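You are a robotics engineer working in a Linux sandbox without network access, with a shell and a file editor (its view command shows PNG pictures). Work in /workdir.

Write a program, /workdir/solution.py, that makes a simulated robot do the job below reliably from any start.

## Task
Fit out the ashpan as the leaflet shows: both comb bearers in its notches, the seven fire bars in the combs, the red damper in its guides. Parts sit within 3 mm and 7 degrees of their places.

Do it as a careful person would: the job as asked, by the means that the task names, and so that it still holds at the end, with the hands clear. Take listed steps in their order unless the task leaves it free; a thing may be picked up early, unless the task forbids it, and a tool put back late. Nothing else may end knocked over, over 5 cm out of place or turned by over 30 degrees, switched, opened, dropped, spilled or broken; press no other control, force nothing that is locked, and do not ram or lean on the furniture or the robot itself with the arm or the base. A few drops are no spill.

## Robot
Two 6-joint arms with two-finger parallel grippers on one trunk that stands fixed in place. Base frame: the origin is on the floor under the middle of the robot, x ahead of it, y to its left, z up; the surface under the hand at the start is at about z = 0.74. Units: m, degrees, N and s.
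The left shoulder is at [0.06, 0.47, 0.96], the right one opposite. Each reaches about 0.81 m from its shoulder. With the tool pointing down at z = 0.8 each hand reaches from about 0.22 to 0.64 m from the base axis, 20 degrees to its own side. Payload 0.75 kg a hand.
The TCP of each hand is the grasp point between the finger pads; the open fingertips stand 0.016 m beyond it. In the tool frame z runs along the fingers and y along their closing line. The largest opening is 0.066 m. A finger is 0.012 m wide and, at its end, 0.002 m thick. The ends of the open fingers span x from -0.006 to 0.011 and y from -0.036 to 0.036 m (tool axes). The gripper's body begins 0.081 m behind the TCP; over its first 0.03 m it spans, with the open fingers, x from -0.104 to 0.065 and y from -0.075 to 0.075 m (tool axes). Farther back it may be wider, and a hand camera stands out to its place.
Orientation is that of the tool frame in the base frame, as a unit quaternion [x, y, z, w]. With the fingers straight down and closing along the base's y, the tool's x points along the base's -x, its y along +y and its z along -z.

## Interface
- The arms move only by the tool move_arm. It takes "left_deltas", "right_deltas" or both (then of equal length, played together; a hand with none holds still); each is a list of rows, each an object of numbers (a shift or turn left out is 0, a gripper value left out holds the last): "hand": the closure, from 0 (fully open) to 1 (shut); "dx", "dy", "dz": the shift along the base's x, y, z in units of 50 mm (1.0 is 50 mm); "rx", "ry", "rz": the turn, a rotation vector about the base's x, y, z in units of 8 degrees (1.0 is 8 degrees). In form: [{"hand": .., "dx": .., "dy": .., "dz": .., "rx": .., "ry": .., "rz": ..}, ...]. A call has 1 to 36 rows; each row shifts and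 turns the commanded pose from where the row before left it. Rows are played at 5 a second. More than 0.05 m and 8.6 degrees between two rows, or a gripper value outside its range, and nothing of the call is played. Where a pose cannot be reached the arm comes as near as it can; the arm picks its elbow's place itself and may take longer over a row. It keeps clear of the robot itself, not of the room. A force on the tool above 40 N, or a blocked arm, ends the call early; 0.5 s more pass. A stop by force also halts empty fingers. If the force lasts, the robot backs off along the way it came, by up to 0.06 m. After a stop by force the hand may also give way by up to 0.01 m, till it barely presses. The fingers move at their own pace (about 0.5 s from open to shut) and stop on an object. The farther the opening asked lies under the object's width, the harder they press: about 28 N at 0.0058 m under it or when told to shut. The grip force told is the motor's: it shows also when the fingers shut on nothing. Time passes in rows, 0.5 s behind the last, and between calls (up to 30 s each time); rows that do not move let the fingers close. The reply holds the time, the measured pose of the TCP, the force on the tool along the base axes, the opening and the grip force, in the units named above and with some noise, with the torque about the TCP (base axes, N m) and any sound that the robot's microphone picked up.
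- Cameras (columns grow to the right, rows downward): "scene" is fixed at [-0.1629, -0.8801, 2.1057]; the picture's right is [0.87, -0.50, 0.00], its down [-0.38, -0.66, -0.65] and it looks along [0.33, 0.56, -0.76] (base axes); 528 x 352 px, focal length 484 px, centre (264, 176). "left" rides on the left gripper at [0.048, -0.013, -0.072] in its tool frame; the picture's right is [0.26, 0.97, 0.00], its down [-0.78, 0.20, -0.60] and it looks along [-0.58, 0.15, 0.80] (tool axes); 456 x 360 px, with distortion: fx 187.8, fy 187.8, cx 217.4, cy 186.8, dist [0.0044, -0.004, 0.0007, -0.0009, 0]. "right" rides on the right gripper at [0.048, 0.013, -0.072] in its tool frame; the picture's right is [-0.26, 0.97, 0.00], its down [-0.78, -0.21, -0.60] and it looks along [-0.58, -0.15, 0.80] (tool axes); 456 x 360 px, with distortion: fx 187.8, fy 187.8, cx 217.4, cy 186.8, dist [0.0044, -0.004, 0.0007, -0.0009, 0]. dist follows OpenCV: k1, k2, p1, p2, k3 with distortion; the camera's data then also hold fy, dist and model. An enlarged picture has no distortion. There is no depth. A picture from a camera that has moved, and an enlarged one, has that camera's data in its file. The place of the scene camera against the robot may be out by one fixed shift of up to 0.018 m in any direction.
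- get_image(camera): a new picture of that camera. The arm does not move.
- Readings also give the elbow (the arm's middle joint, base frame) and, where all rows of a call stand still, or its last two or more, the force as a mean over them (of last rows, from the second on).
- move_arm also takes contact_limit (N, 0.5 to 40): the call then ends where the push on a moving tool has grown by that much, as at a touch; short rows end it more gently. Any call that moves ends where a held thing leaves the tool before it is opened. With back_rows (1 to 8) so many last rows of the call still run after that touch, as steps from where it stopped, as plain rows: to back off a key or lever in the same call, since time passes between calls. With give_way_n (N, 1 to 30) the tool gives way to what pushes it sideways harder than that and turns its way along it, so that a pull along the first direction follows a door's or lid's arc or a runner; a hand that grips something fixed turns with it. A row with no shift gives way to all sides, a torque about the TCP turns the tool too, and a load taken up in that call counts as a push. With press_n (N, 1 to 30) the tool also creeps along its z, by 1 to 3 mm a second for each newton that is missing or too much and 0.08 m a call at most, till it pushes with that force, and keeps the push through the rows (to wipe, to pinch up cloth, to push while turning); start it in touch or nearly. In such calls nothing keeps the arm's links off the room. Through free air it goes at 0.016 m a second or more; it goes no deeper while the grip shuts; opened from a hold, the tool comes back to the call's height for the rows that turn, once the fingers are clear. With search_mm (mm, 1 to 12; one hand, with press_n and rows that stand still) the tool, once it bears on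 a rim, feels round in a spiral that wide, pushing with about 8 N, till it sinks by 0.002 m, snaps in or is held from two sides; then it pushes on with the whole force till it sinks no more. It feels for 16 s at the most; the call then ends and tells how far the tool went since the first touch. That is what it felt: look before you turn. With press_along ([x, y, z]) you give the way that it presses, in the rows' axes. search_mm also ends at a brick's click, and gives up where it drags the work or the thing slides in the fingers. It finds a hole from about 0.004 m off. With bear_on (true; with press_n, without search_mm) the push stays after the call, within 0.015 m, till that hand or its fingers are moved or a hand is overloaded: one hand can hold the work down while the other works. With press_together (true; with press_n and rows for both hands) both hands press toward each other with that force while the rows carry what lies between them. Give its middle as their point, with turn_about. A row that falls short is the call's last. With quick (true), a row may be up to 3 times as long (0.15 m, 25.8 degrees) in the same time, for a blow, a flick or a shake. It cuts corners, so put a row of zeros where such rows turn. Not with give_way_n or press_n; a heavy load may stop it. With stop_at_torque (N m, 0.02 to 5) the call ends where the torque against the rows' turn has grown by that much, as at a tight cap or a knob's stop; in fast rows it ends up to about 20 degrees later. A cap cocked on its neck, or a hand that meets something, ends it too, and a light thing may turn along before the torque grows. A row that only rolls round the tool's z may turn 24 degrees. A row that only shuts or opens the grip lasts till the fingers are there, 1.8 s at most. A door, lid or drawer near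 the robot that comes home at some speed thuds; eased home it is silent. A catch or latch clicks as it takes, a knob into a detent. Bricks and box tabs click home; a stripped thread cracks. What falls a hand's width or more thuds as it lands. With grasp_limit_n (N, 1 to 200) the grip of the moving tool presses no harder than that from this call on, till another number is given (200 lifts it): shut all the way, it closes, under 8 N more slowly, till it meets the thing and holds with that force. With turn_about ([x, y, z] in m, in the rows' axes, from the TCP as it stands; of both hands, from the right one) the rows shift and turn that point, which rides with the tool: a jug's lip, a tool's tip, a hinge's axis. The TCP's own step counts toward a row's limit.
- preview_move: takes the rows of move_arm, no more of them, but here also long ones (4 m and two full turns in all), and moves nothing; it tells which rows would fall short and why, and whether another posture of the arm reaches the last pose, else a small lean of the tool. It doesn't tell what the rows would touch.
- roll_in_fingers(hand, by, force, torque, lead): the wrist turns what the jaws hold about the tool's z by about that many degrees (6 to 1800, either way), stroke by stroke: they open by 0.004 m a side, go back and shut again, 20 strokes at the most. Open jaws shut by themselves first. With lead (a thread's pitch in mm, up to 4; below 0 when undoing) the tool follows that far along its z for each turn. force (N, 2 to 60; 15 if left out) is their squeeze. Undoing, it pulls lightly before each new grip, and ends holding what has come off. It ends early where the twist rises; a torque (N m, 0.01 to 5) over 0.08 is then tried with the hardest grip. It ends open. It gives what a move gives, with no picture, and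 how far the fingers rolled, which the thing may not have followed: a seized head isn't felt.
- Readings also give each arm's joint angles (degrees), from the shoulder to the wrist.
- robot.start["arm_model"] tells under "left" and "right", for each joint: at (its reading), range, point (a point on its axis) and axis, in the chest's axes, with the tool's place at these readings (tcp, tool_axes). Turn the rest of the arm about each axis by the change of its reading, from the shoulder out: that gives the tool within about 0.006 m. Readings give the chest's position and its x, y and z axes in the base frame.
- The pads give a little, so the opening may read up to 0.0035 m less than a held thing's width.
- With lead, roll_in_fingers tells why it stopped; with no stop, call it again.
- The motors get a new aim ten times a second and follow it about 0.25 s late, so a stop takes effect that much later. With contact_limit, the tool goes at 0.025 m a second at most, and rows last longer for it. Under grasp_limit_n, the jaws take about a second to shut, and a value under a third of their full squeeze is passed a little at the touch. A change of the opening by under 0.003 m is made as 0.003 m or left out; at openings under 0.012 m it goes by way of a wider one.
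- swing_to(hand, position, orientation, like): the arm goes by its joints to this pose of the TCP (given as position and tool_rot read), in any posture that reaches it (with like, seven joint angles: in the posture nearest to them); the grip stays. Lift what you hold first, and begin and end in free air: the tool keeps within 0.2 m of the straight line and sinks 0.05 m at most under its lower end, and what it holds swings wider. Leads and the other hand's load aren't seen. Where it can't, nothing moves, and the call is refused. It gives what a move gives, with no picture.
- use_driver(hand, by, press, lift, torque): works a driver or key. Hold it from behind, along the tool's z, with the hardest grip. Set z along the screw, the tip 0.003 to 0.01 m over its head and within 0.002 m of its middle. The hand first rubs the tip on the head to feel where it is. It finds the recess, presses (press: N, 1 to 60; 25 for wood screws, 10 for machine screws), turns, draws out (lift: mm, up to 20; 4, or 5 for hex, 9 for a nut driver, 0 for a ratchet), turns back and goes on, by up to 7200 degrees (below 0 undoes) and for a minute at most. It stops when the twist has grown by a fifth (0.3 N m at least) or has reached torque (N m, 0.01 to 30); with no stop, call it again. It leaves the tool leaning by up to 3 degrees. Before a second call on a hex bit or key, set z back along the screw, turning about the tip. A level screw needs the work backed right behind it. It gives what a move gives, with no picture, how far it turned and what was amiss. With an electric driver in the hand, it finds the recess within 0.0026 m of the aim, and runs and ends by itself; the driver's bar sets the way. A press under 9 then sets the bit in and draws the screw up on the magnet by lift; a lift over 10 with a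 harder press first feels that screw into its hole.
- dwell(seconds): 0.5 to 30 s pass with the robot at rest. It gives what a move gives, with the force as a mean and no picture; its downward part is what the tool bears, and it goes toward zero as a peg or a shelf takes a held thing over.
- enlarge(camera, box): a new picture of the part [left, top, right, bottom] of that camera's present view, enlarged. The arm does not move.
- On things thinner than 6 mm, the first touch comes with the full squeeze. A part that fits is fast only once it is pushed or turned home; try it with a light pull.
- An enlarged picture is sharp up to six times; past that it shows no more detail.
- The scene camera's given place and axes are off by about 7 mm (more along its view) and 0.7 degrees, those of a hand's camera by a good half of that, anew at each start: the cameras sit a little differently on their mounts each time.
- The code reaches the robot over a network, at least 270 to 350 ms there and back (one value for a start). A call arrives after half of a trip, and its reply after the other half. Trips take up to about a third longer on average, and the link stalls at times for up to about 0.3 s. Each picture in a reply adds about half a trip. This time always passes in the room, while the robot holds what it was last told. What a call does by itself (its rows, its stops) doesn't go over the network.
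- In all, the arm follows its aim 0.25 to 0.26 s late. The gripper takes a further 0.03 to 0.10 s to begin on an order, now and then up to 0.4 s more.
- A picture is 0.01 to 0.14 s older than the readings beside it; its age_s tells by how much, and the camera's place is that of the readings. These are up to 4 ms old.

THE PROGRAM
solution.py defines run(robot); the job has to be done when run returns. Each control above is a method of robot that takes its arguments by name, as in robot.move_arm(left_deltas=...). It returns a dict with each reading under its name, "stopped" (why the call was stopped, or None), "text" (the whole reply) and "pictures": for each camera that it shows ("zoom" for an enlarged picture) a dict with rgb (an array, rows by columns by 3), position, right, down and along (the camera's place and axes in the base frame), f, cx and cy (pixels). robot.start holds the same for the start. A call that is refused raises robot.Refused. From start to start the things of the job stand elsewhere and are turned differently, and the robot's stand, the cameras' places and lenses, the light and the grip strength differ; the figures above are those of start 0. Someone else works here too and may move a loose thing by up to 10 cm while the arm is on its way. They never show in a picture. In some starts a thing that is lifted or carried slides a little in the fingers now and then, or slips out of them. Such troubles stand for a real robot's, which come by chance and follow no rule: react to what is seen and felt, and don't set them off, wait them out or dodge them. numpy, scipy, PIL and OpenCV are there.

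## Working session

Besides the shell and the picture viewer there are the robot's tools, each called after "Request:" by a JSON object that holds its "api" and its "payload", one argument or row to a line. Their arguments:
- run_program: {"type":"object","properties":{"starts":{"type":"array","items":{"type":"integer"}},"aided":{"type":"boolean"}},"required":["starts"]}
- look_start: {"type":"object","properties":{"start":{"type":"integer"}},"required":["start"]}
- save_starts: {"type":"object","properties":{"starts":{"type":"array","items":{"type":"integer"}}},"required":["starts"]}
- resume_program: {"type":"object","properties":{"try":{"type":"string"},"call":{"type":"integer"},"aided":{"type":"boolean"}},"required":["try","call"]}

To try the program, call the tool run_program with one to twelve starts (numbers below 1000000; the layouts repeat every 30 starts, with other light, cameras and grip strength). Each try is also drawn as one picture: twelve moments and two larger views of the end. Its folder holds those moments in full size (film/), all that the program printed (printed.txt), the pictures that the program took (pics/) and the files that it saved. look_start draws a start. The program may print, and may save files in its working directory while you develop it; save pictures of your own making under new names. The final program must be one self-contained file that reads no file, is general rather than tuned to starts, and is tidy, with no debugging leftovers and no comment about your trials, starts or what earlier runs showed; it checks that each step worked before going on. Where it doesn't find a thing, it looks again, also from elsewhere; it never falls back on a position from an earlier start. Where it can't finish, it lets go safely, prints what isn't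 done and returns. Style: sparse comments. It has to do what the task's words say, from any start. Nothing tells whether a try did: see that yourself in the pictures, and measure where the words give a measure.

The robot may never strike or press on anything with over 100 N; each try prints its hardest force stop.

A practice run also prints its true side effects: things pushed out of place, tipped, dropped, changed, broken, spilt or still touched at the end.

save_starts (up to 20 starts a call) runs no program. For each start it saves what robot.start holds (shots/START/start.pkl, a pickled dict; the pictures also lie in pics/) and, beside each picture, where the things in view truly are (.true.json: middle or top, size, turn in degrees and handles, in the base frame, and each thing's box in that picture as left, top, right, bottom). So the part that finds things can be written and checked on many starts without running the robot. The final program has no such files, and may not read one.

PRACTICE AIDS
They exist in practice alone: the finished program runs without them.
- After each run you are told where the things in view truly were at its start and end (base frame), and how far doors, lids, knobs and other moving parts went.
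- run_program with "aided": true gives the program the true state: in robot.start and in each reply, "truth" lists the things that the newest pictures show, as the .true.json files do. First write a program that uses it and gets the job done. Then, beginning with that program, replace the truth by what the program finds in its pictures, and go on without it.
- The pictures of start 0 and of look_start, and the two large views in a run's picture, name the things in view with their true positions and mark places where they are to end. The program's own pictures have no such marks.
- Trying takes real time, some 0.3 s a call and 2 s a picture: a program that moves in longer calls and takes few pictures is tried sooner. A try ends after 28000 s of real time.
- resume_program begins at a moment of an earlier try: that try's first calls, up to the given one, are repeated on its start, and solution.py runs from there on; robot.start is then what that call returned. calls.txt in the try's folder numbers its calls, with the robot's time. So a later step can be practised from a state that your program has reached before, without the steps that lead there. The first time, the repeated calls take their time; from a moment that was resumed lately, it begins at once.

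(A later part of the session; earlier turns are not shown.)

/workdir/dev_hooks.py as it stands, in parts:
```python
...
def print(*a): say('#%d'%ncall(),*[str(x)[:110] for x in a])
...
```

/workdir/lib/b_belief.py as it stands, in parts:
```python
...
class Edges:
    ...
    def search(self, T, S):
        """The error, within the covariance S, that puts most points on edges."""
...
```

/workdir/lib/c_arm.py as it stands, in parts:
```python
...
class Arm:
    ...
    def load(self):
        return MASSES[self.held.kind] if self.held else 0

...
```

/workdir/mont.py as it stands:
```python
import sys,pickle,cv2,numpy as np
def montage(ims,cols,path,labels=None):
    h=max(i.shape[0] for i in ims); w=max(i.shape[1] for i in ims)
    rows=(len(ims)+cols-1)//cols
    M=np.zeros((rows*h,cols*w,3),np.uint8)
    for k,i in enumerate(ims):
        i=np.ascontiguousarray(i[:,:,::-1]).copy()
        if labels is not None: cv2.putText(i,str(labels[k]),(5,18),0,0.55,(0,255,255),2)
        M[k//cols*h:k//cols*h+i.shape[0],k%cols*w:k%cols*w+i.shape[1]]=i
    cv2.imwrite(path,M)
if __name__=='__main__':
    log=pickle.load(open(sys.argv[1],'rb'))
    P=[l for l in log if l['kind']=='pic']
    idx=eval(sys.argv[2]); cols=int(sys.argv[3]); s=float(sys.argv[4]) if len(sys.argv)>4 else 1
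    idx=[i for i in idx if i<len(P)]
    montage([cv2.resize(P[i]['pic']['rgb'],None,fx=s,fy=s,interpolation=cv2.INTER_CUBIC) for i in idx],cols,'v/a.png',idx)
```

Request:
{"api": "run_program", "payload": {
  "starts": [0,4,9,10,12,13]
}}

```text
start 0: the program ran to its end; ended at 1224 s after 714 calls; force stops 0; side effects: none; picture: runs/020_start0/film.png
truly, at the start (base frame, m): ashpan middle [0.384, 0.011, 0.765], turned -97.0 degrees; comb bearer middle [0.395, -0.207, 0.775], turned 0.0 degrees; comb bearer middle [0.395, -0.24, 0.775], turned 0.0 degrees; fire bar middle [0.395, 0.263, 0.764], turned 0.0 degrees; fire bar middle [0.395, 0.23, 0.764], turned 0.0 degrees; fire bar middle [0.395, 0.197, 0.764], turned 0.0 degrees; fire bar middle [0.31, 0.365, 0.754], turned 143.0 degrees; fire bar middle [0.395, 0.131, 0.764], turned 0.0 degrees; fire bar middle [0.395, -0.141, 0.764], turned 0.0 degrees; fire bar middle [0.395, -0.174, 0.764], turned 0.0 degrees; damper slide middle [0.395, -0.273, 0.782], turned 0.0 degrees
truly, at the end (base frame, m): ashpan middle [0.384, 0.011, 0.765], turned -97.0 degrees; comb bearer middle [0.323, 0.019, 0.782], turned -97.0 degrees; comb bearer middle [0.452, 0.001, 0.782], turned -97.0 degrees; fire bar middle [0.394, 0.052, 0.788], turned 172.0 degrees; fire bar middle [0.395, 0.073, 0.788], turned 172.0 degrees; fire bar middle [0.391, 0.03, 0.788], turned 172.0 degrees; fire bar middle [0.302, 0.368, 0.744], turned 175.0 degrees; fire bar middle [0.296, 0.545, 0.744], turned 177.0 degrees; fire bar middle [0.395, -0.141, 0.764], turned 0.0 degrees; fire bar middle [0.395, -0.174, 0.764], turned 0.0 degrees; damper slide middle [0.395, -0.273, 0.782], turned 0.0 degrees; scrap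 tray middle [0.575, 0.57, 0.754], turned -90.0 degrees
#234 Looking again: a move was stopped: stopped in row 6 (left hand): the held thing left the tool; the commanded pose is now the 
#293 Looking again: fire bar 2 does not go down into its place
#393 Looking again: fire bar 4 does not go down into its place
#427 Looking again: a bar is not where it was expected
#457 Looking again: a bar is not where it was expected
#481 Looking again: a bar is not where it was expected
#532 Looking again: fire bar 1 does not go down into its place
#550 Looking again: a bar is not where it was expected
#571 Looking again: a bar is not where it was expected
#589 Looking again: a bar is not where it was expected
#606 Looking again: a bar is not where it was expected
#623 Looking again: a bar is not where it was expected
#640 Looking again: a bar is not where it was expected
#657 Looking again: a bar is not where it was expected
#674 Looking again: a bar is not where it was expected
#707 Looking again: a bar is not where it was expected
#709 Looking again: the left arm finds no clear way
#709 Looking again: the left arm finds no clear way
#709 Looking again: the left arm finds no clear way
#709 Looking again: the left arm finds no clear way
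#709 Looking again: the left arm finds no clear way
#709 Looking again: the left arm finds no clear way
#709 Looking again: the left arm finds no clear way
#709 Looking again: the left arm finds no clear way
#709 Looking again: the left arm finds no clear way
#714 Not done: fire bar 4, fire bar 5, fire bar 6, fire bar 7, damper

start 4: the program ran to its end; ended at 2332 s after 1356 calls; force stops 13, the hardest at 56 N; side effects: fg bar is still touched; picture: runs/020_start4/film.png
truly, at the start (base frame, m): ashpan middle [0.451, -0.061, 0.765], turned 5.0 degrees; comb bearer middle [0.445, -0.257, 0.775], turned 0.0 degrees; comb bearer middle [0.445, -0.29, 0.775], turned 0.0 degrees; fire bar middle [0.445, 0.213, 0.764], turned 0.0 degrees; fire bar middle [0.445, 0.18, 0.764], turned 0.0 degrees; fire bar middle [0.445, 0.147, 0.764], turned 0.0 degrees; fire bar middle [0.369, 0.304, 0.754], turned 33.0 degrees; fire bar middle [0.445, 0.081, 0.764], turned 0.0 degrees; fire bar middle [0.445, -0.191, 0.764], turned 0.0 degrees; fire bar middle [0.445, -0.224, 0.764], turned 0.0 degrees; damper slide middle [0.445, -0.323, 0.782], turned 0.0 degrees
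truly, at the end (base frame, m): ashpan middle [0.45, -0.061, 0.765], turned 6.0 degrees; comb bearer middle [0.455, -0.122, 0.782], turned -174.0 degrees; comb bearer middle [0.442, 0.008, 0.782], turned -174.0 degrees; fire bar middle [0.385, -0.062, 0.788], turned 96.0 degrees; fire bar middle [0.448, -0.056, 0.788], turned -84.0 degrees; fire bar middle [0.428, -0.059, 0.788], turned -84.0 degrees; fire bar middle [0.377, 0.339, 0.821], turned 88.0 degrees; fire bar middle [0.407, -0.061, 0.788], turned -84.0 degrees; fire bar middle [0.445, -0.191, 0.764], turned 0.0 degrees; fire bar middle [0.445, -0.224, 0.764], turned 0.0 degrees; damper slide middle [0.445, -0.323, 0.782], turned 0.0 degrees; scrap tray middle [0.625, 0.52, 0.754], turned -90.0 degrees
a bar to its seat
#324 Looking again: fire bar 4 does not go down into its place
#381 Looking again: fire bar 4 does not sit right
#434 Looking again: fire bar 5 does not go down into its place
#486 Looking again: fire bar 3 does not go down into its place
#538 Looking again: fire bar 3 does not go down into its place
#593 Looking again: fire bar 5 does not go down into its place
#637 Looking again: a move was stopped: stopped in row 4 (left hand): the force on the tool passed its limit at 49 N (the readings
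#690 Looking again: fire bar 5 does not go down into its place
#745 Looking again: fire bar 5 does not go down into its place
#797 Looking again: fire bar 5 does not go down into its place
#852 Looking again: fire bar 5 does not go down into its place
#907 Looking again: fire bar 5 does not go down into its place
#951 Looking again: a move was stopped: stopped in row 4 (left hand): the force on the tool passed its limit at 40 N (the readings
#996 Looking again: a move was stopped: stopped in row 5 (left hand): the force on the tool passed its limit at 40 N (the readings
#1041 Looking again: a move was stopped: stopped in row 4 (left hand): the force on the tool passed its limit at 44 N (the readings
#1086 Looking again: a move was stopped: stopped in row 4 (left hand): the force on the tool passed its limit at 43 N (the readings
#1131 Looking again: a move was stopped: stopped in row 4 (left hand): the force on the tool passed its limit at 43 N (the readings
#1157 Looking again: a move was stopped: stopped in row 5 (left hand): the force on the tool passed its limit at 40 N (the readings
#1202 Looking again: a move was stopped: stopped in row 4 (left hand): the force on the tool passed its limit at 45 N (the readings
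#1231 Looking again: a move was stopped: stopped in row 5 (left hand): the force on the tool passed its limit at 40 N (the readings
#1276 Looking again: a move was stopped: stopped in row 4 (left hand): the force on the tool passed its limit at 47 N (the readings
#1305 Looking again: a move was stopped: stopped in row 5 (left hand): the force on the tool passed its limit at 40 N (the readings
#1350 Looking again: a move was stopped: stopped in row 4 (left hand): the force on the tool passed its limit at 44 N (the readings
#1355 The left hand stays where it is: a move was stopped: stopped in row 3 (left hand): the force on the tool passed its limit at 56 N (the readings
#1356 Not done: fire bar 3, fire bar 5, fire bar 6, fire bar 7, damper

start 9: the program ran to its end; ended at 2260 s after 1346 calls; force stops 11, the hardest at 50 N; side effects: fg bar is still touched; picture: runs/020_start9/film.png
truly, at the start (base frame, m): ashpan middle [0.43, 0.041, 0.765], turned -102.0 degrees; comb bearer middle [0.422, -0.255, 0.752], turned -8.0 degrees; comb bearer middle [0.395, -0.19, 0.775], turned 0.0 degrees; fire bar middle [0.439, 0.411, 0.754], turned -21.0 degrees; fire bar middle [0.395, 0.28, 0.764], turned 0.0 degrees; fire bar middle [0.395, 0.247, 0.764], turned 0.0 degrees; fire bar middle [0.395, 0.214, 0.764], turned 0.0 degrees; fire bar middle [0.395, 0.181, 0.764], turned 0.0 degrees; fire bar middle [0.395, -0.091, 0.764], turned 0.0 degrees; fire bar middle [0.395, -0.124, 0.764], turned 0.0 degrees; damper slide middle [0.395, -0.223, 0.782], turned 0.0 degrees; firegrate leaflet middle [0.817, 0.08, 0.873], turned -82.0 degrees
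truly, at the end (base frame, m): ashpan middle [0.432, 0.039, 0.765], turned -103.0 degrees; comb bearer middle [0.499, 0.023, 0.782], turned -103.0 degrees; comb bearer middle [0.372, 0.051, 0.782], turned -103.0 degrees; fire bar middle [0.437, 0.037, 0.788], turned 167.0 degrees; fire bar middle [0.431, 0.016, 0.788], turned 167.0 degrees; fire bar middle [0.445, 0.077, 0.788], turned 167.0 degrees; fire bar middle [0.375, 0.407, 0.754], turned -180.0 degrees; fire bar middle [0.45, 0.098, 0.788], turned 167.0 degrees; fire bar middle [0.426, -0.004, 0.788], turned -13.0 degrees; fire bar middle [0.395, -0.124, 0.764], turned 0.0 degrees; damper slide middle [0.395, -0.223, 0.782], turned 0.0 degrees; scrap tray middle [0.575, 0.62, 0.754], turned -90.0 degrees
#325 Looking again: fire bar 6 does not sit right
#347 Looking again: no grip takes a bar to its seat
#392 Looking again: no grip takes a bar to its seat
#410 Looking again: no grip takes a bar to its seat
#476 Looking again: no grip takes a bar to its seat
#495 Looking again: no grip takes a bar to its seat
#515 Looking again: no grip takes a bar to its seat
#529 Looking again: no grip takes a bar to its seat
#549 Looking again: no grip takes a bar to its seat
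#618 Looking again: no grip takes a bar to its seat
#637 Looking again: no grip takes a bar to its seat
#690 Looking again: a bar is not where it was expected
#771 Looking again: a bar is not where it was expected
#825 Looking again: fire bar 1 does not go down into its place
#931 Looking again: fire bar 1 does not go down into its place
#975 Looking again: a move was stopped: stopped in row 5 (left hand): the force on the tool passed its limit at 42 N (the readings
#1020 Looking again: a move was stopped: stopped in row 4 (left hand): the force on the tool passed its limit at 50 N (the readings
#1065 Looking again: a move was stopped: stopped in row 4 (left hand): the force on the tool passed its limit at 45 N (the readings
#1110 Looking again: a move was stopped: stopped in row 4 (left hand): the force on the tool passed its limit at 46 N (the readings
#1151 Looking again: a move was stopped: stopped in row 4 (left hand): the force on the tool passed its limit at 41 N (the readings
#1196 Looking again: a move was stopped: stopped in row 4 (left hand): the force on the tool passed its limit at 49 N (the readings
#1237 Looking again: a move was stopped: stopped in row 4 (left hand): the force on the tool passed its limit at 44 N (the readings
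#1274 Looking again: a move was stopped: stopped in row 4 (left hand): the force on the tool passed its limit at 43 N (the readings
#1311 Looking again: a move was stopped: stopped in row 4 (left hand): the force on the tool passed its limit at 46 N (the readings
#1340 Looking again: a move was stopped: stopped in row 4 (left hand): the force on the tool passed its limit at 42 N (the readings
#1345 The left hand stays where it is: a move was stopped: stopped in row 7 (left hand): the force on the tool passed its limit at 43 N (the readings
#1346 Not done: fire bar 1, fire bar 3, fire bar 7, damper

start 10: the program ran to its end; ended at 2245 s after 1242 calls; force stops 0; side effects: none; picture: runs/020_start10/film.png
truly, at the start (base frame, m): ashpan middle [0.309, 0.053, 0.765], turned 5.0 degrees; comb bearer middle [0.345, -0.157, 0.775], turned 0.0 degrees; comb bearer middle [0.345, -0.19, 0.775], turned 0.0 degrees; fire bar middle [0.345, 0.313, 0.764], turned 0.0 degrees; fire bar middle [0.345, 0.28, 0.764], turned 0.0 degrees; fire bar middle [0.345, 0.247, 0.764], turned 0.0 degrees; fire bar middle [0.345, 0.214, 0.764], turned 0.0 degrees; fire bar middle [0.345, 0.181, 0.764], turned 0.0 degrees; fire bar middle [0.345, -0.091, 0.764], turned 0.0 degrees; fire bar middle [0.345, -0.124, 0.764], turned 0.0 degrees; damper slide middle [0.345, -0.223, 0.782], turned 0.0 degrees; firegrate leaflet middle [0.663, 0.144, 0.873], turned -73.0 degrees
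truly, at the end (base frame, m): ashpan middle [0.309, 0.053, 0.765], turned 5.0 degrees; comb bearer middle [0.314, -0.009, 0.782], turned -175.0 degrees; comb bearer middle [0.304, 0.122, 0.782], turned -175.0 degrees; fire bar middle [0.351, 0.061, 0.788], turned 94.0 degrees; fire bar middle [0.246, 0.05, 0.788], turned -85.0 degrees; fire bar middle [0.372, 0.063, 0.788], turned 94.0 degrees; fire bar middle [0.33, 0.058, 0.788], turned 94.0 degrees; fire bar middle [0.267, 0.053, 0.788], turned -86.0 degrees; fire bar middle [0.309, 0.055, 0.788], turned -85.0 degrees; fire bar middle [0.288, 0.054, 0.788], turned -86.0 degrees; damper slide middle [0.316, -0.036, 0.778], turned -175.0 degrees; scrap tray middle [0.525, 0.62, 0.754], turned -90.0 degrees; firegrate leaflet middle [0.663, 0.144, 0.873], turned -73.0 degrees
#217 Looking again: fire bar 3 does not sit right
#239 Looking again: no grip takes a bar to its seat
#296 Looking again: fire bar 4 does not sit right
#346 Looking again: no grip takes a bar to its seat
#367 Looking again: no grip takes a bar to its seat
#387 Looking again: no grip takes a bar to its seat
#407 Looking again: no grip takes a bar to its seat
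#427 Looking again: no grip takes a bar to its seat
#622 Looking again: damper does not sit right
#644 Looking again: no grip takes a bar to its seat
#664 Looking again: no grip takes a bar to its seat
#684 Looking again: no grip takes a bar to its seat
#704 Looking again: no grip takes a bar to its seat
#724 Looking again: no grip takes a bar to its seat
#744 Looking again: no grip takes a bearer to its seat
#816 Looking again: no grip takes a bearer to its seat
#890 Looking again: no grip takes a bearer to its seat
#964 Looking again: no grip takes a bar to its seat
#1035 Looking again: no grip takes a bar to its seat
#1054 Looking again: no grip takes a bar to its seat
#1094 Looking again: fire bar 3 is not in its place
#1160 Looking again: damper does not sit right
#1181 Looking again: no grip takes a bar to its seat
#1221 Looking again: fire bar 5 is not in its place
#1241 Looking again: no grip takes a damper to its seat
#1242 Not done: damper

start 12: the program ran to its end; ended at 2488 s after 1433 calls; force stops 0; side effects: fg bar is still touched; picture: runs/020_start12/film.png
truly, at the start (base frame, m): ashpan middle [0.358, -0.007, 0.765], turned -80.0 degrees; comb bearer middle [0.395, -0.207, 0.775], turned 0.0 degrees; comb bearer middle [0.395, -0.24, 0.775], turned 0.0 degrees; fire bar middle [0.445, 0.338, 0.754], turned 113.0 degrees; fire bar middle [0.395, 0.23, 0.764], turned 0.0 degrees; fire bar middle [0.395, 0.197, 0.764], turned 0.0 degrees; fire bar middle [0.395, 0.164, 0.764], turned 0.0 degrees; fire bar middle [0.395, 0.131, 0.764], turned 0.0 degrees; fire bar middle [0.395, -0.141, 0.764], turned 0.0 degrees; fire bar middle [0.395, -0.174, 0.764], turned 0.0 degrees; damper slide middle [0.395, -0.273, 0.782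], turned 0.0 degrees; firegrate leaflet middle [0.702, -0.022, 0.873], turned -107.0 degrees
truly, at the end (base frame, m): ashpan middle [0.358, -0.007, 0.765], turned -80.0 degrees; comb bearer middle [0.427, 0.004, 0.782], turned -80.0 degrees; comb bearer middle [0.298, -0.016, 0.782], turned -80.0 degrees; fire bar middle [0.363, -0.006, 0.788], turned 9.0 degrees; fire bar middle [0.356, 0.036, 0.788], turned -171.0 degrees; fire bar middle [0.349, -0.019, 0.893], turned 12.0 degrees; fire bar middle [0.359, 0.014, 0.788], turned -171.0 degrees; fire bar middle [0.351, 0.056, 0.788], turned 9.0 degrees; fire bar middle [0.369, -0.045, 0.793], turned -171.0 degrees; fire bar middle [0.373, -0.068, 0.788], turned -171.0 degrees; damper slide middle [0.271, -0.021, 0.778], turned -80.0 degrees; scrap tray middle [0.575, 0.57, 0.754], turned -90.0 degrees; firegrate leaflet middle [0.702, -0.022, 0.873], turned -107.0 degrees
#172 Looking again: a move was stopped: stopped in row 5 (left hand): the held thing left the tool; the commanded pose is now the 
#351 Looking again: fire bar 6 does not go down into its place
#432 Looking again: fire bar 7 does not go down into its place
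#493 Looking again: fire bar 7 does not sit right
#514 Looking again: no grip takes a bar to its seat
#566 Looking again: fire bar 6 does not sit right
#656 Looking again: comb bearer 1 is not in its place
#676 Looking again: no grip takes a bearer to its seat
#748 Looking again: no grip takes a bearer to its seat
#822 Looking again: no bearer is in sight
#896 Looking again: no grip takes a bar to its seat
#958 Looking again: fire bar 5 does not go down into its place
#1020 Looking again: fire bar 2 is not in its place
#1040 Looking again: no grip takes a bar to its seat
#1060 Looking again: no grip takes a bar to its seat
#1116 Looking again: fire bar 2 does not go down into its place
#1139 Looking again: a move was stopped: stopped in row 15 (left hand): the held thing left the tool; the commanded pose is now the
#1151 Looking again: no grip takes a bar to its seat
#1217 Looking again: fire bar 2 does not go down into its place
#1305 Looking again: fire bar 5 does not go down into its place
#1317 Looking again: a move was stopped: stopped in row 10 (left hand): the held thing left the tool; the commanded pose is now the
#1337 Looking again: a move was stopped: stopped in row 6 (left hand): the held thing left the tool; the commanded pose is now the 
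#1379 Looking again: a bar is not where it was expected
#1405 Looking again: a bar is not where it was expected
#1431 Looking again: a bar is not where it was expected
#1433 The right hand stays where it is: there is no room to lay a bar down
#1433 Not done: fire bar 5, fire bar 6

start 13: the program ran to its end; ended at 1852 s after 999 calls; force stops 0; side effects: fg bearer is still touched; picture: runs/020_start13/film.png
truly, at the start (base frame, m): ashpan middle [0.489, -0.005, 0.765], turned 21.0 degrees; comb bearer middle [0.395, -0.207, 0.775], turned 0.0 degrees; comb bearer middle [0.395, -0.24, 0.775], turned 0.0 degrees; fire bar middle [0.461, 0.365, 0.754], turned -35.0 degrees; fire bar middle [0.395, 0.23, 0.764], turned 0.0 degrees; fire bar middle [0.395, 0.197, 0.764], turned 0.0 degrees; fire bar middle [0.395, 0.164, 0.764], turned 0.0 degrees; fire bar middle [0.395, 0.131, 0.764], turned 0.0 degrees; fire bar middle [0.395, -0.141, 0.764], turned 0.0 degrees; fire bar middle [0.395, -0.174, 0.764], turned 0.0 degrees; damper slide middle [0.395, -0.273, 0.782], turned 0.0 degrees
truly, at the end (base frame, m): ashpan middle [0.506, -0.026, 0.765], turned 8.0 degrees; comb bearer middle [0.318, -0.648, 0.974], turned -36.0 degrees; comb bearer middle [0.498, 0.042, 0.782], turned -173.0 degrees; fire bar middle [0.461, 0.365, 0.754], turned -35.0 degrees; fire bar middle [0.326, 0.324, 0.754], turned 0.0 degrees; fire bar middle [0.492, -0.024, 0.772], turned 104.0 degrees; fire bar middle [0.395, 0.164, 0.764], turned 0.0 degrees; fire bar middle [0.395, 0.131, 0.764], turned 0.0 degrees; fire bar middle [0.533, -0.047, 0.772], turned 67.0 degrees; fire bar middle [0.525, -0.04, 0.777], turned -105.0 degrees; damper slide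 middle [0.395, -0.273, 0.782], turned 0.0 degrees; scrap tray middle [0.575, 0.57, 0.754], turned -90.0 degrees
#177 Looking again: fire bar 1 does not sit right
#207 Looking again: the fingers do not get down beside a bar
#262 Looking again: fire bar 2 does not sit right
#320 Looking again: fire bar 3 does not sit right
#341 Looking again: no grip takes a bar to its seat
#361 Looking again: no grip takes a bar to its seat
#412 Looking again: fire bar 4 does not go down into its place
#450 Looking again: a bearer is not where it was expected
#452 Looking again: a move was stopped: stopped in row 8 (right hand): the arm was blocked; the commanded pose is now the measured
#454 Looking again: a move was stopped: stopped in row 7 (right hand): the held thing left the tool; the commanded pose is now the
#586 Looking again: a bearer is not where it was expected
#661 Looking again: the right arm finds no clear way
#677 Looking again: the right arm finds no clear way
#694 Looking again: the right arm finds no clear way
#711 Looking again: the right arm finds no clear way
#728 Looking again: the right arm finds no clear way
#745 Looking again: the right arm finds no clear way
#762 Looking again: the right arm finds no clear way
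#779 Looking again: the right arm finds no clear way
#796 Looking again: the right arm finds no clear way
#813 Looking again: the right arm finds no clear way
#830 Looking again: the right arm finds no clear way
#847 Looking again: the right arm finds no clear way
#918 Looking again: the right arm finds no clear way
#999 Looking again: the right arm finds no clear way
#999 The right hand stays where it is: the right arm finds no clear way
#999 Not done: comb bearer 1, fire bar 1, fire bar 2, fire bar 3, fire bar 4, fire bar 5, fire bar 6, fire bar 7, d
```

```bash
cd /workdir && tail -1 runs/020_start*/verbose.txt | grep cpu; grep -n "SEATED\|^!!\|^TAKE\|^PUT" runs/020_start10/verbose.txt | head -14 | cut -c1-170; awk '/PUT.*fire bar 3/{f=1} f{print} /Looking again/{if(f)exit}' runs/020_start10/verbose.txt | cut -c1-190
```

```text
63:TAKE #77 bea3 right r0 o-0 l-0 gap 20 [ 340. -165.  775.] [ 0.  0. -1.]
74:PUT #87 comb bearer 1 right
102:  SEATED comb bearer 1 [ 0.77  0.58  0.67  1.6  -0.    0.13] doubt [0.12 0.14 0.12 0.27 0.09 0.1 ]
103:TAKE #107 bea4 right r0 o-21 l28 gap 20 [ 339. -198.  774.] [ 0.  0. -1.]
115:TAKE #118 bea4 left r0 o21 l-40 gap 20 [401.  -0. 917.] [  0.   0. -90.]
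127:PUT #128 comb bearer 2 left
155:  SEATED comb bearer 2 [-0.93  0.49  0.98 -4.96  0.28 -0.27] doubt [0.17 0.29 0.19 0.42 0.17 0.27]
156:TAKE #149 bar9 left r0 o-0 l15 gap 24 [348. 273. 764.] [ 1.  0. -1.]
166:PUT #158 fire bar 1 left
183:  SEATED fire bar 1 [ 1.01 -0.5   1.23 -1.34 -0.14 -0.37] doubt [1.05 0.27 1.47 2.96 1.31 0.23]
184:TAKE #168 bar7 left r0 o-0 l15 gap 19 [346. 173. 764.] [ 0.  0. -1.]
194:PUT #177 fire bar 2 left
211:  SEATED fire bar 2 [ 0.15 -0.33  1.02 -0.4  -0.3  -0.4 ] doubt [1.   0.2  0.39 2.78 1.21 0.2 ]
212:TAKE #188 bar10 right r0 o0 l15 gap 24 [ 340. -132.  763.] [  0.  -0. 179.]
PUT #198 fire bar 3 right
  watch (array([-0.23, -0.57, -0.79]), np.float64(0.32))
  #201 look l pan0:0.76 rac1:0.66 rac2:0.55 bea3:0.51 bea4:0.61 bar5:0.75 bar6:0.73 bar7:0.83 bar8:0.79 bar9:0.91 bar10:0.77 bar11:0.83 dam12:0.63
  #202 look lz pan0:0.82 rac1:0.70 rac2:0.50 bea3:0.66 bea4:0.72 bar5:0.86 bar6:0.92 bar7:0.87 bar8:0.83 bar9:0.95 bar10:0.82 dam12:0.57
      held off [ 0.01 -0.74 -1.65 -1.36 -2.32 -0.69] doubt [0.45 0.22 0.72 0.34 0.31 0.21]
  #203 look r pan0:0.85 rac1:0.51 rac2:0.50 bea4:0.74 bar7:0.87 bar9:0.91 bar10:0.82
      held off [ 0.56 -0.27 -0.5  -1.27 -2.63 -0.32] doubt [0.23 0.13 0.27 0.31 0.18 0.11]
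      to seat [ 1.88 -0.62 55.91  1.07 -0.84 -0.72]
  #204 reach r z 78.9 miss [ 0.55 -0.18  0.15] F [ 1.4 -0.3 -0.6] gap 11.2
  #205 look l pan0:0.75 rac1:0.65 rac2:0.59 bea3:0.44 bea4:0.59 bar5:0.73 bar6:0.75 bar7:0.81 bar8:0.85 bar9:0.92 bar10:0.85 bar11:0.85 dam12:0.58
  #206 look lz pan0:0.86 rac1:0.70 rac2:0.54 bea3:0.63 bea4:0.74 bar5:0.78 bar6:0.91 bar7:0.91 bar8:0.90 bar9:0.96 bar10:0.87
      held off [-0.63 -0.27 -0.92 -1.43 -3.85 -0.33] doubt [0.24 0.16 0.45 0.32 0.38 0.22]
  #207 look r pan0:0.95 rac2:0.49 bea4:0.64 bar5:0.86 bar7:0.81 bar9:0.80 bar10:0.92
      held off [-0.81 -0.19 -0.75 -1.37 -3.96 -0.3 ] doubt [0.2  0.11 0.25 0.3  0.19 0.11]
      to seat [-1.7  -0.26 11.61  0.04  1.31  0.01]
  #208 reach r z 68.1 miss [ 0.45 -0.35 -0.01] F [-0.1  1.5 -1.4] gap 11.2
  #209 look l pan0:0.74 rac1:0.67 rac2:0.57 bea3:0.52 bea4:0.59 bar5:0.63 bar6:0.70 bar7:0.78 bar8:0.87 bar9:0.92 bar10:0.86 bar11:0.81 dam12:0.62
  #210 look lz pan0:0.86 rac1:0.71 rac2:0.55 bea3:0.58 bea4:0.76 bar5:0.80 bar6:0.93 bar7:0.88 bar8:0.90 bar9:0.96 bar10:0.85
      held off [ 2.17 -0.18  0.34 -0.07 -4.54 -0.09] doubt [0.23 0.15 0.43 0.48 0.43 0.22]
  #211 look r pan0:0.97 rac2:0.52 bea4:0.59 bar5:0.80 bar7:0.85 bar9:0.85 bar10:0.89
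      held off [ 2.1  -0.14  0.6  -0.17 -4.59 -0.06] doubt [0.21 0.11 0.33 0.47 0.29 0.11]
      to seat [ 2.89 -0.1   0.72  1.34  0.6  -0.11]
  #212 gap r 17.2 -> 17.1 0.0 t 356.9
  #213 reach r z 127.2 miss [0.11 0.44 0.16] F [-0.4  0.8 -2.4] gap 17.1
  #214 gap r 40.0 -> 40.1 0.1 t 360.2
  #215 look l pan0:0.74 rac1:0.66 rac2:0.55 bea3:0.48 bea4:0.61 bar5:0.72 bar6:0.70 bar7:0.81 bar8:0.83 bar9:0.94 bar10:0.82 bar11:0.85 dam12:0.62
  #216 look lz pan0:0.84 rac1:0.70 rac2:0.45 bea3:0.57 bea4:0.74 bar5:0.87 bar6:0.92 bar7:0.87 bar8:0.92 bar9:0.96 bar10:0.87
  #217 look r pan0:0.77 rac1:0.54 rac2:0.48 bea3:0.57 bea4:0.64 bar5:0.80 bar7:0.76 bar9:0.81 bar10:0.89
!! #217 Looking again: fire bar 3 does not sit righttail: option used in invalid context -- 1
```

```bash
cd /workdir && for s in 0 4 9 10 12 13; do tail -n 1 runs/020_start$s/verbose.txt; done; cat > ov.py <<'E'
import sys,pickle,cv2,glob,numpy as np
from mont import montage
log,N=pickle.load(open(glob.glob(f'runs/{sys.argv[1]}/log.pkl')[0],'rb'))
L={n[1]:n for n in N if n[0]=='look'}; want=eval(sys.argv[2])
L=[L[k] for k in want if k in L][:12]
montage([cv2.imdecode(np.frombuffer(n[2],np.uint8),1)[:,:,::-1] for n in L],3 if len(L)<=9 else 4,'v/a.png',[n[1] for n in L])
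E
python ov.py 020_start10 "[206,210,216,207,211,217]"; ls -la runs/020_start10/log.pkl
```

```text
cpu 133 mem 778
cpu 220 mem 768
cpu 311 mem 901
cpu 390 mem 864
cpu 394 mem 867
cpu 368 mem 860
-rw-r--r-- 1 agent agent 230120014 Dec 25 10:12 runs/020_start10/log.pkl
```

View /workdir/v/a.png

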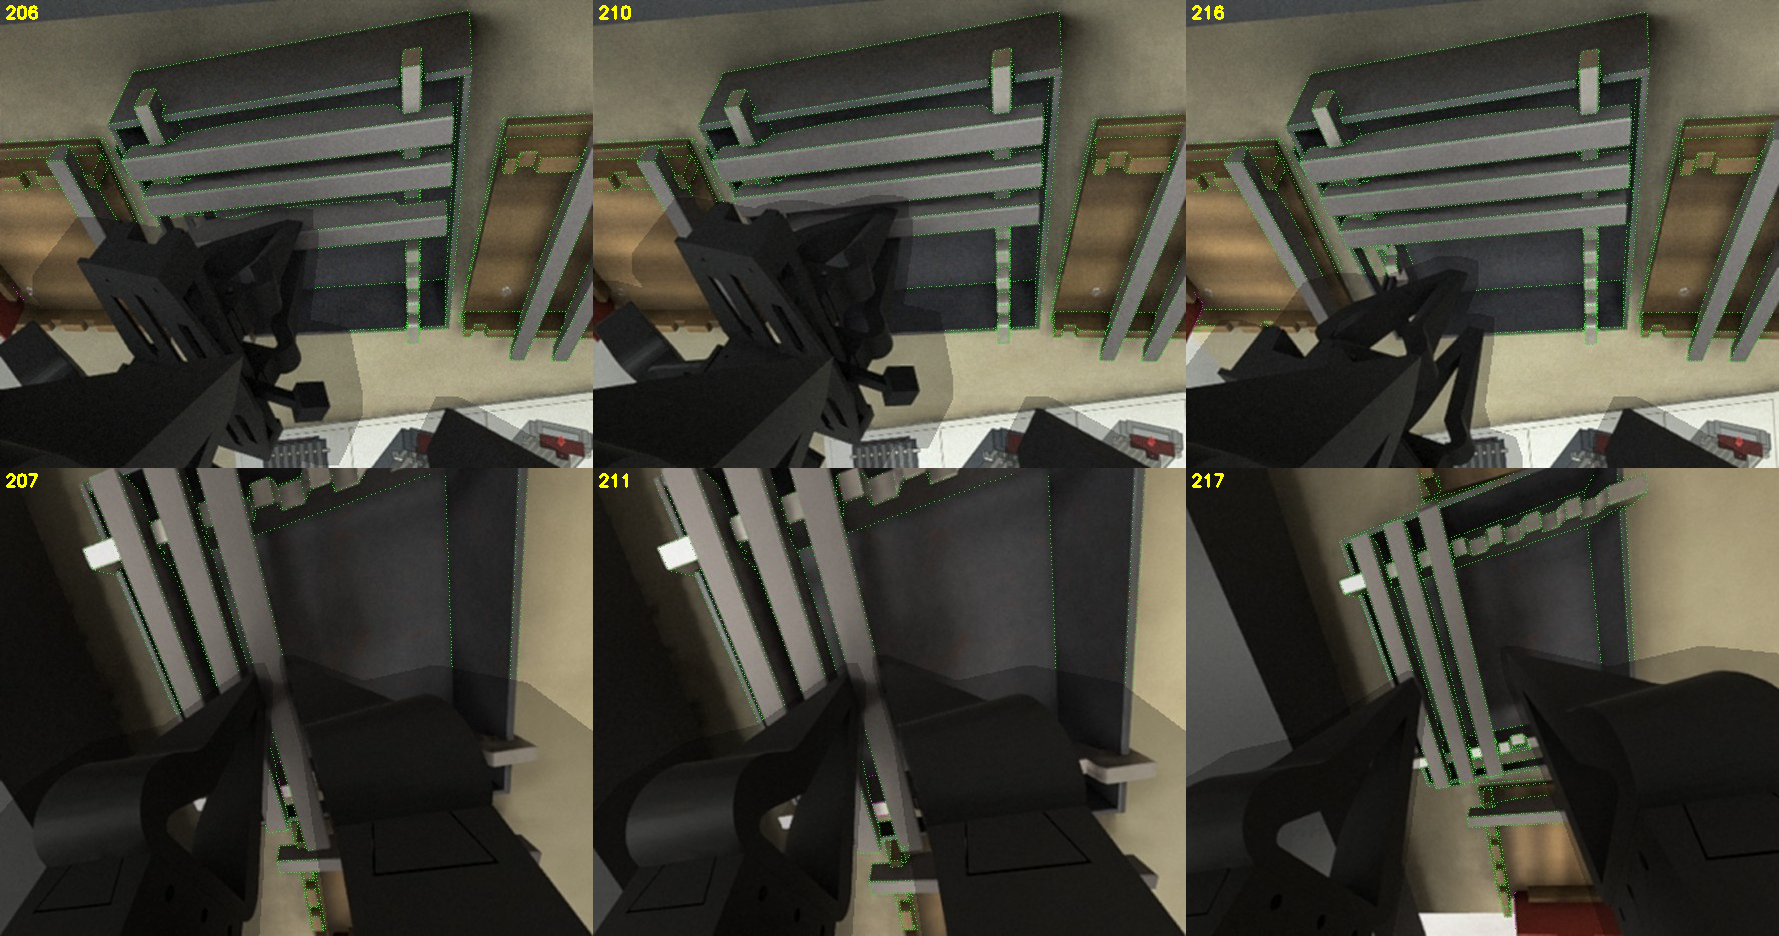

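```bash
cd /workdir && cat > ex.sh <<'E'
#!/bin/bash
# ex.sh RUN FROM TO : verbose lines between call numbers, compact
python - "$@" <<'P'
import sys,re
run,a,b=sys.argv[1],int(sys.argv[2]),int(sys.argv[3]); n=0; full=len(sys.argv)>4
for l in open(f'/workdir/runs/{run}/verbose.txt'):
    m=re.search(r'#(\d+)',l)
    if m: n=int(m.group(1))
    if a<=n<=b and (full or (' look ' not in l and 'held off' not in l)): print(re.sub(r' +',' ',l.rstrip())[:200])
P
E
chmod +x ex.sh; ./ex.sh 020_start0 270 293; echo; ./ex.sh 020_start12 325 351; echo; ./ex.sh 020_start13 140 177; echo;  ./ex.sh 020_start9 300 325; grep -h '^!!' runs/020_start4/verbose.txt | head -3
```

```text
 #270 reach l z 80.6 miss [ 0.57 -8.46 13.55] F [-1.9 -0.6 15.9] gap 11.4
 to seat [-2.49 7.65 27.71 -4.54 2.34 -0.39]
 #274 reach l z 79.0 miss [ 2.1 -6.29 15.78] F [-0.2 -1.2 7.6] gap 11.4
 to seat [-3.01 6.06 27.99 -1.08 1.07 -0.34]
 #278 reach l z 79.0 miss [ 3.37 -9.28 14.3 ] F [-1.9 0.3 19.9] gap 11.4
 to seat [-4.56 8.87 26.27 0.94 1.58 -0.87]
 #282 reach l z 68.0 miss [ 2.8 -6.66 10.69] F [-3.5 3.1 23.8] gap 11.2
 to seat [-3.27 7.35 13.51 3.36 -0.9 -0.69]
 #286 reach l z 66.3 miss [ 2.25 -7.01 12.27] F [-1.4 0.5 20.1] gap 11.2
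 to seat [-2.78 7.84 13.87 3.76 0.49 -0.49]
 #290 reach l z 66.0 miss [ 1.96 -9.85 12.18] F [-5.7 5.2 21. ] gap 11.2
 to seat [-3.11 11.17 14.27 5.48 1.21 -0.52]
!! #293 Looking again: fire bar 2 does not go down into its place

 to seat [ 2.62 0.32 13.12 1.95 -1.19 -0.2 ]
 #328 reach r z 77.3 miss [-0.41 0.96 0.13] F [-2.5 -4.7 -2.1] gap 11.1
 to seat [ 0.39 1.82 12.33 0.75 -0.76 0.13]
 #332 reach r z 77.7 miss [0.28 0.94 0.04] F [-2.8 -4.2 -2.3] gap 11.1
 to seat [ 0.99 1.24 12.27 0.53 -0.57 -0.01]
 #336 reach r z 77.8 miss [ 1.04 -0.22 -0.27] F [-2.3 -3.6 -1.4] gap 11.1
 to seat [ 0.97 0.35 12.34 0.32 -0.5 -0.01]
 #340 reach r z 66.8 miss [1.52 0.82 0.82] F [-0.2 -1.1 -1.6] gap 11.1
 to seat [ 2.66 1.1 2.13 0.05 -0.61 0.21]
 #344 reach r z 66.9 miss [ 1.8 -0.08 -0.11] F [ 2.7 4.1 -4.1] gap 11.1
 to seat [ 4.25 -0.07 -3.17 -0.41 -0.28 0.16]
 #348 reach r z 71.3 miss [ 0.38 0.07 -1.03] F [ 3.5 5.1 -4.6] gap 11.1
 to seat [-2.26 -0.11 5.21 -0.18 -0.76 0.24]
!! #351 Looking again: fire bar 6 does not go down into its place

 #140 reach r z 116.8 miss [0.66 0.35 2.46] F [ 0.1 -0.1 -2.3] gap 13.8
 #141 gap r 40.0 -> 39.8 0.1 t 234.5
 SEATED comb bearer 2 [-0.25 -0.7 0.59 -3.27 -0.23 0.02] doubt [0.11 0.14 0.12 0.33 0.09 0.1 ]
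TAKE #145 bar7 right r0 o0 l15 gap 24 [ 396. -178. 764.] [ -1. -0. 180.]
 #146 gap r 30.0 -> 29.8 0.0 t 241.7
 #149 gap r 24.0 -> 23.8 0.1 t 250.3
 #150 reach r z 63.5 miss [-1.13 0.78 0.26] F [ 0.9 -0.6 2. ] gap 23.8
 #151 reach r z 43.6 miss [-0.61 0.24 -0.34] F [-1.1 -0.9 1.3] gap 23.8
 #152 gap r 0.0 -> 11.4 20.5 t 255.2
 #153 reach r z 103.1 miss [ 0.09 -0.26 -0.78] F [ 0.1 0.2 -4.5] gap 11.3
PUT #154 fire bar 1 right
 watch (array([-0.3 , -0.87, -0.39]), np.float64(0.32))
 to seat [ 1.68 -1.18 50.73 -0.17 2.18 -0.05]
 #160 reach r z 78.5 miss [0.12 0.73 1.71] F [ 0.9 0.2 -1. ] gap 11.4
 to seat [ 0.11 -0.5 12.31 -0.89 -0.04 -0.16]
 #164 reach r z 68.2 miss [ 0.44 -0.04 0.63] F [-4.4 -3.6 -1.2] gap 11.4
 to seat [ 3.29 -0.67 1.98 0.2 0.98 -0.15]
 #168 reach r z 67.6 miss [-0.47 1.41 -0.49] F [ 6.1 5.2 -3.5] gap 11.4
 to seat [ 2.82 -0.24 1.23 0.01 -0.41 -0.15]
 #172 gap r 17.4 -> 17.4 0.2 t 278.2
 #173 reach r z 130.7 miss [0.29 0.24 0.18] F [ 0.2 -0.1 -2.3] gap 17.4
 #174 gap r 40.0 -> 40.4 0.0 t 281.2
!! #177 Looking again: fire bar 1 does not sit right

 to seat [-4.1 1.75 52.53 0.41 2.39 -0.07]
 #304 reach r z 79.0 miss [-0.02 0.58 3.53] F [-0.1 0.8 -1.2] gap 11.4
 to seat [-0.71 0.94 14.11 0.49 1.35 -0.36]
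 #308 reach r z 69.1 miss [-0.98 0.14 -0.81] F [-0.8 -2.3 -1.2] gap 11.4
 to seat [-1.96 0.36 -4.08 1.36 0.34 -0.19]
 #312 reach r z 73.3 miss [-1.72 0.19 0.98] F [-3. -6.2 -2. ] gap 11.4
 to seat [-0.43 0.3 7.47 -0.88 1.01 0.18]
 #316 reach r z 68.1 miss [ 0.02 -0. -0.96] F [ 3.2 6.5 -4. ] gap 11.4
 to seat [ 0.24 0.16 0.87 -0.9 0.13 0.02]
 #320 gap r 17.4 -> 17.1 0.0 t 506.9
 #321 reach r z 131.8 miss [ 0.74 0.88 -0.49] F [-1. -0.4 -2.5] gap 17.5
 #322 gap r 40.0 -> 40.3 0.0 t 509.9
!! #325 Looking again: fire bar 6 does not sit right
!! #214 Looking again: fire bar 2 does not sit right
!! #236 Looking again: no grip takes a bar to its seat
!! #324 Looking again: fire bar 4 does not go down into its place
```

```bash
cd /workdir && ./ex.sh 020_start9 304 319 1; python ov.py 020_start9 "[306,310,314,307,311,315]"
```

```text
 #304 reach r z 79.0 miss [-0.02 0.58 3.53] F [-0.1 0.8 -1.2] gap 11.4
 #305 look l pan0:0.83 rac2:0.31 bea4:0.83 bar5:0.75 bar6:0.92 bar7:0.96 bar8:0.72 bar9:0.97 bar10:0.93 bar11:0.96 dam12:0.80
 #306 look lz pan0:0.61 rac2:0.51 bar5:0.80 bar6:1.00 bar7:0.94 bar8:0.90 bar9:0.98 bar10:0.94 bar11:0.96 dam12:0.86
 held off [-0.59 -0.01 -0.05 0.21 -4.28 0.29] doubt [0.24 0.14 0.22 0.42 0.14 0.22]
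 #307 look r pan0:0.85 rac1:0.76 rac2:0.71 bea4:0.69 bar5:0.84 bar6:0.87 bar7:0.90 bar8:0.79 bar9:0.92 bar10:0.86 bar11:0.89
 held off [-0.96 0.04 0.36 0.04 -4.45 0.24] doubt [0.17 0.11 0.15 0.42 0.11 0.11]
 to seat [-0.71 0.94 14.11 0.49 1.35 -0.36]
 #308 reach r z 69.1 miss [-0.98 0.14 -0.81] F [-0.8 -2.3 -1.2] gap 11.4
 #309 look l pan0:0.89 rac2:0.34 bea4:0.71 bar5:0.94 bar6:0.93 bar7:0.97 bar8:0.65 bar9:0.98 bar10:0.94 bar11:0.95 dam12:0.79
 #310 look lz pan0:0.44 rac2:0.50 bea3:0.53 bea4:0.45 bar5:0.86 bar6:1.00 bar7:0.95 bar8:0.88 bar9:0.97 bar10:0.94 bar11:0.95 dam12:0.84
 held off [-3.3 0.03 4.38 1.35 -4.82 0.65] doubt [0.45 0.14 0.19 0.53 0.15 0.23]
 #311 look r pan0:0.83 rac1:0.67 rac2:0.62 bea3:0.62 bea4:0.69 bar5:0.84 bar6:0.97 bar7:0.94 bar8:0.87 bar9:0.95 bar10:0.74 bar11:0.87
 held off [-3.19 -0.15 4.02 1.44 -4.77 0.61] doubt [0.43 0.11 0.17 0.53 0.13 0.11]
 to seat [-1.96 0.36 -4.08 1.36 0.34 -0.19]
 #312 reach r z 73.3 miss [-1.72 0.19 0.98] F [-3. -6.2 -2. ] gap 11.4
 #313 look l pan0:0.88 rac2:0.33 bea4:0.65 bar5:0.92 bar6:0.93 bar7:0.97 bar8:0.69 bar9:0.97 bar10:0.95 bar11:0.95 dam12:0.78
 #314 look lz rac2:0.54 bar5:0.92 bar6:1.00 bar7:0.94 bar8:0.88 bar9:0.97 bar10:0.94 bar11:0.96 dam12:0.87
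 held off [-0.21 -0.01 0.07 0.75 -5.57 0.35] doubt [0.22 0.13 0.19 0.44 0.15 0.22]
 #315 look r pan0:0.82 rac1:0.74 rac2:0.58 bea3:0.53 bea4:0.67 bar5:0.84 bar6:0.94 bar7:0.92 bar8:0.87 bar9:0.93 bar10:0.78 bar11:0.83
 held off [-0.1 0.02 -0.24 0.68 -5.71 0.41] doubt [0.17 0.1 0.15 0.44 0.12 0.11]
 to seat [-0.43 0.3 7.47 -0.88 1.01 0.18]
 #316 reach r z 68.1 miss [ 0.02 -0. -0.96] F [ 3.2 6.5 -4. ] gap 11.4
 #317 look l pan0:0.88 rac2:0.26 bea4:0.77 bar5:0.91 bar6:0.92 bar7:0.97 bar8:0.70 bar9:0.97 bar10:0.93 bar11:0.96 dam12:0.72
 #318 look lz pan0:0.87 rac2:0.59 bea3:0.75 bea4:0.70 bar5:0.79 bar6:1.00 bar7:0.95 bar8:0.87 bar9:0.99 bar10:0.94 bar11:0.95 dam12:0.85
 held off [ 0.32 -0.01 -0.14 -0.06 -5.83 0.15] doubt [0.22 0.13 0.19 0.44 0.15 0.22]
 #319 look r pan0:0.82 rac1:0.65 rac2:0.61 bea3:0.73 bea4:0.70 bar5:0.82 bar6:0.95 bar7:0.95 bar8:0.91 bar9:0.95 bar10:0.72 bar11:0.84
 held off [ 0.19 0.06 -0.07 -0.16 -5.85 0.11] doubt [0.17 0.1 0.15 0.43 0.12 0.11]
 to seat [ 0.24 0.16 0.87 -0.9 0.13 0.02]
```

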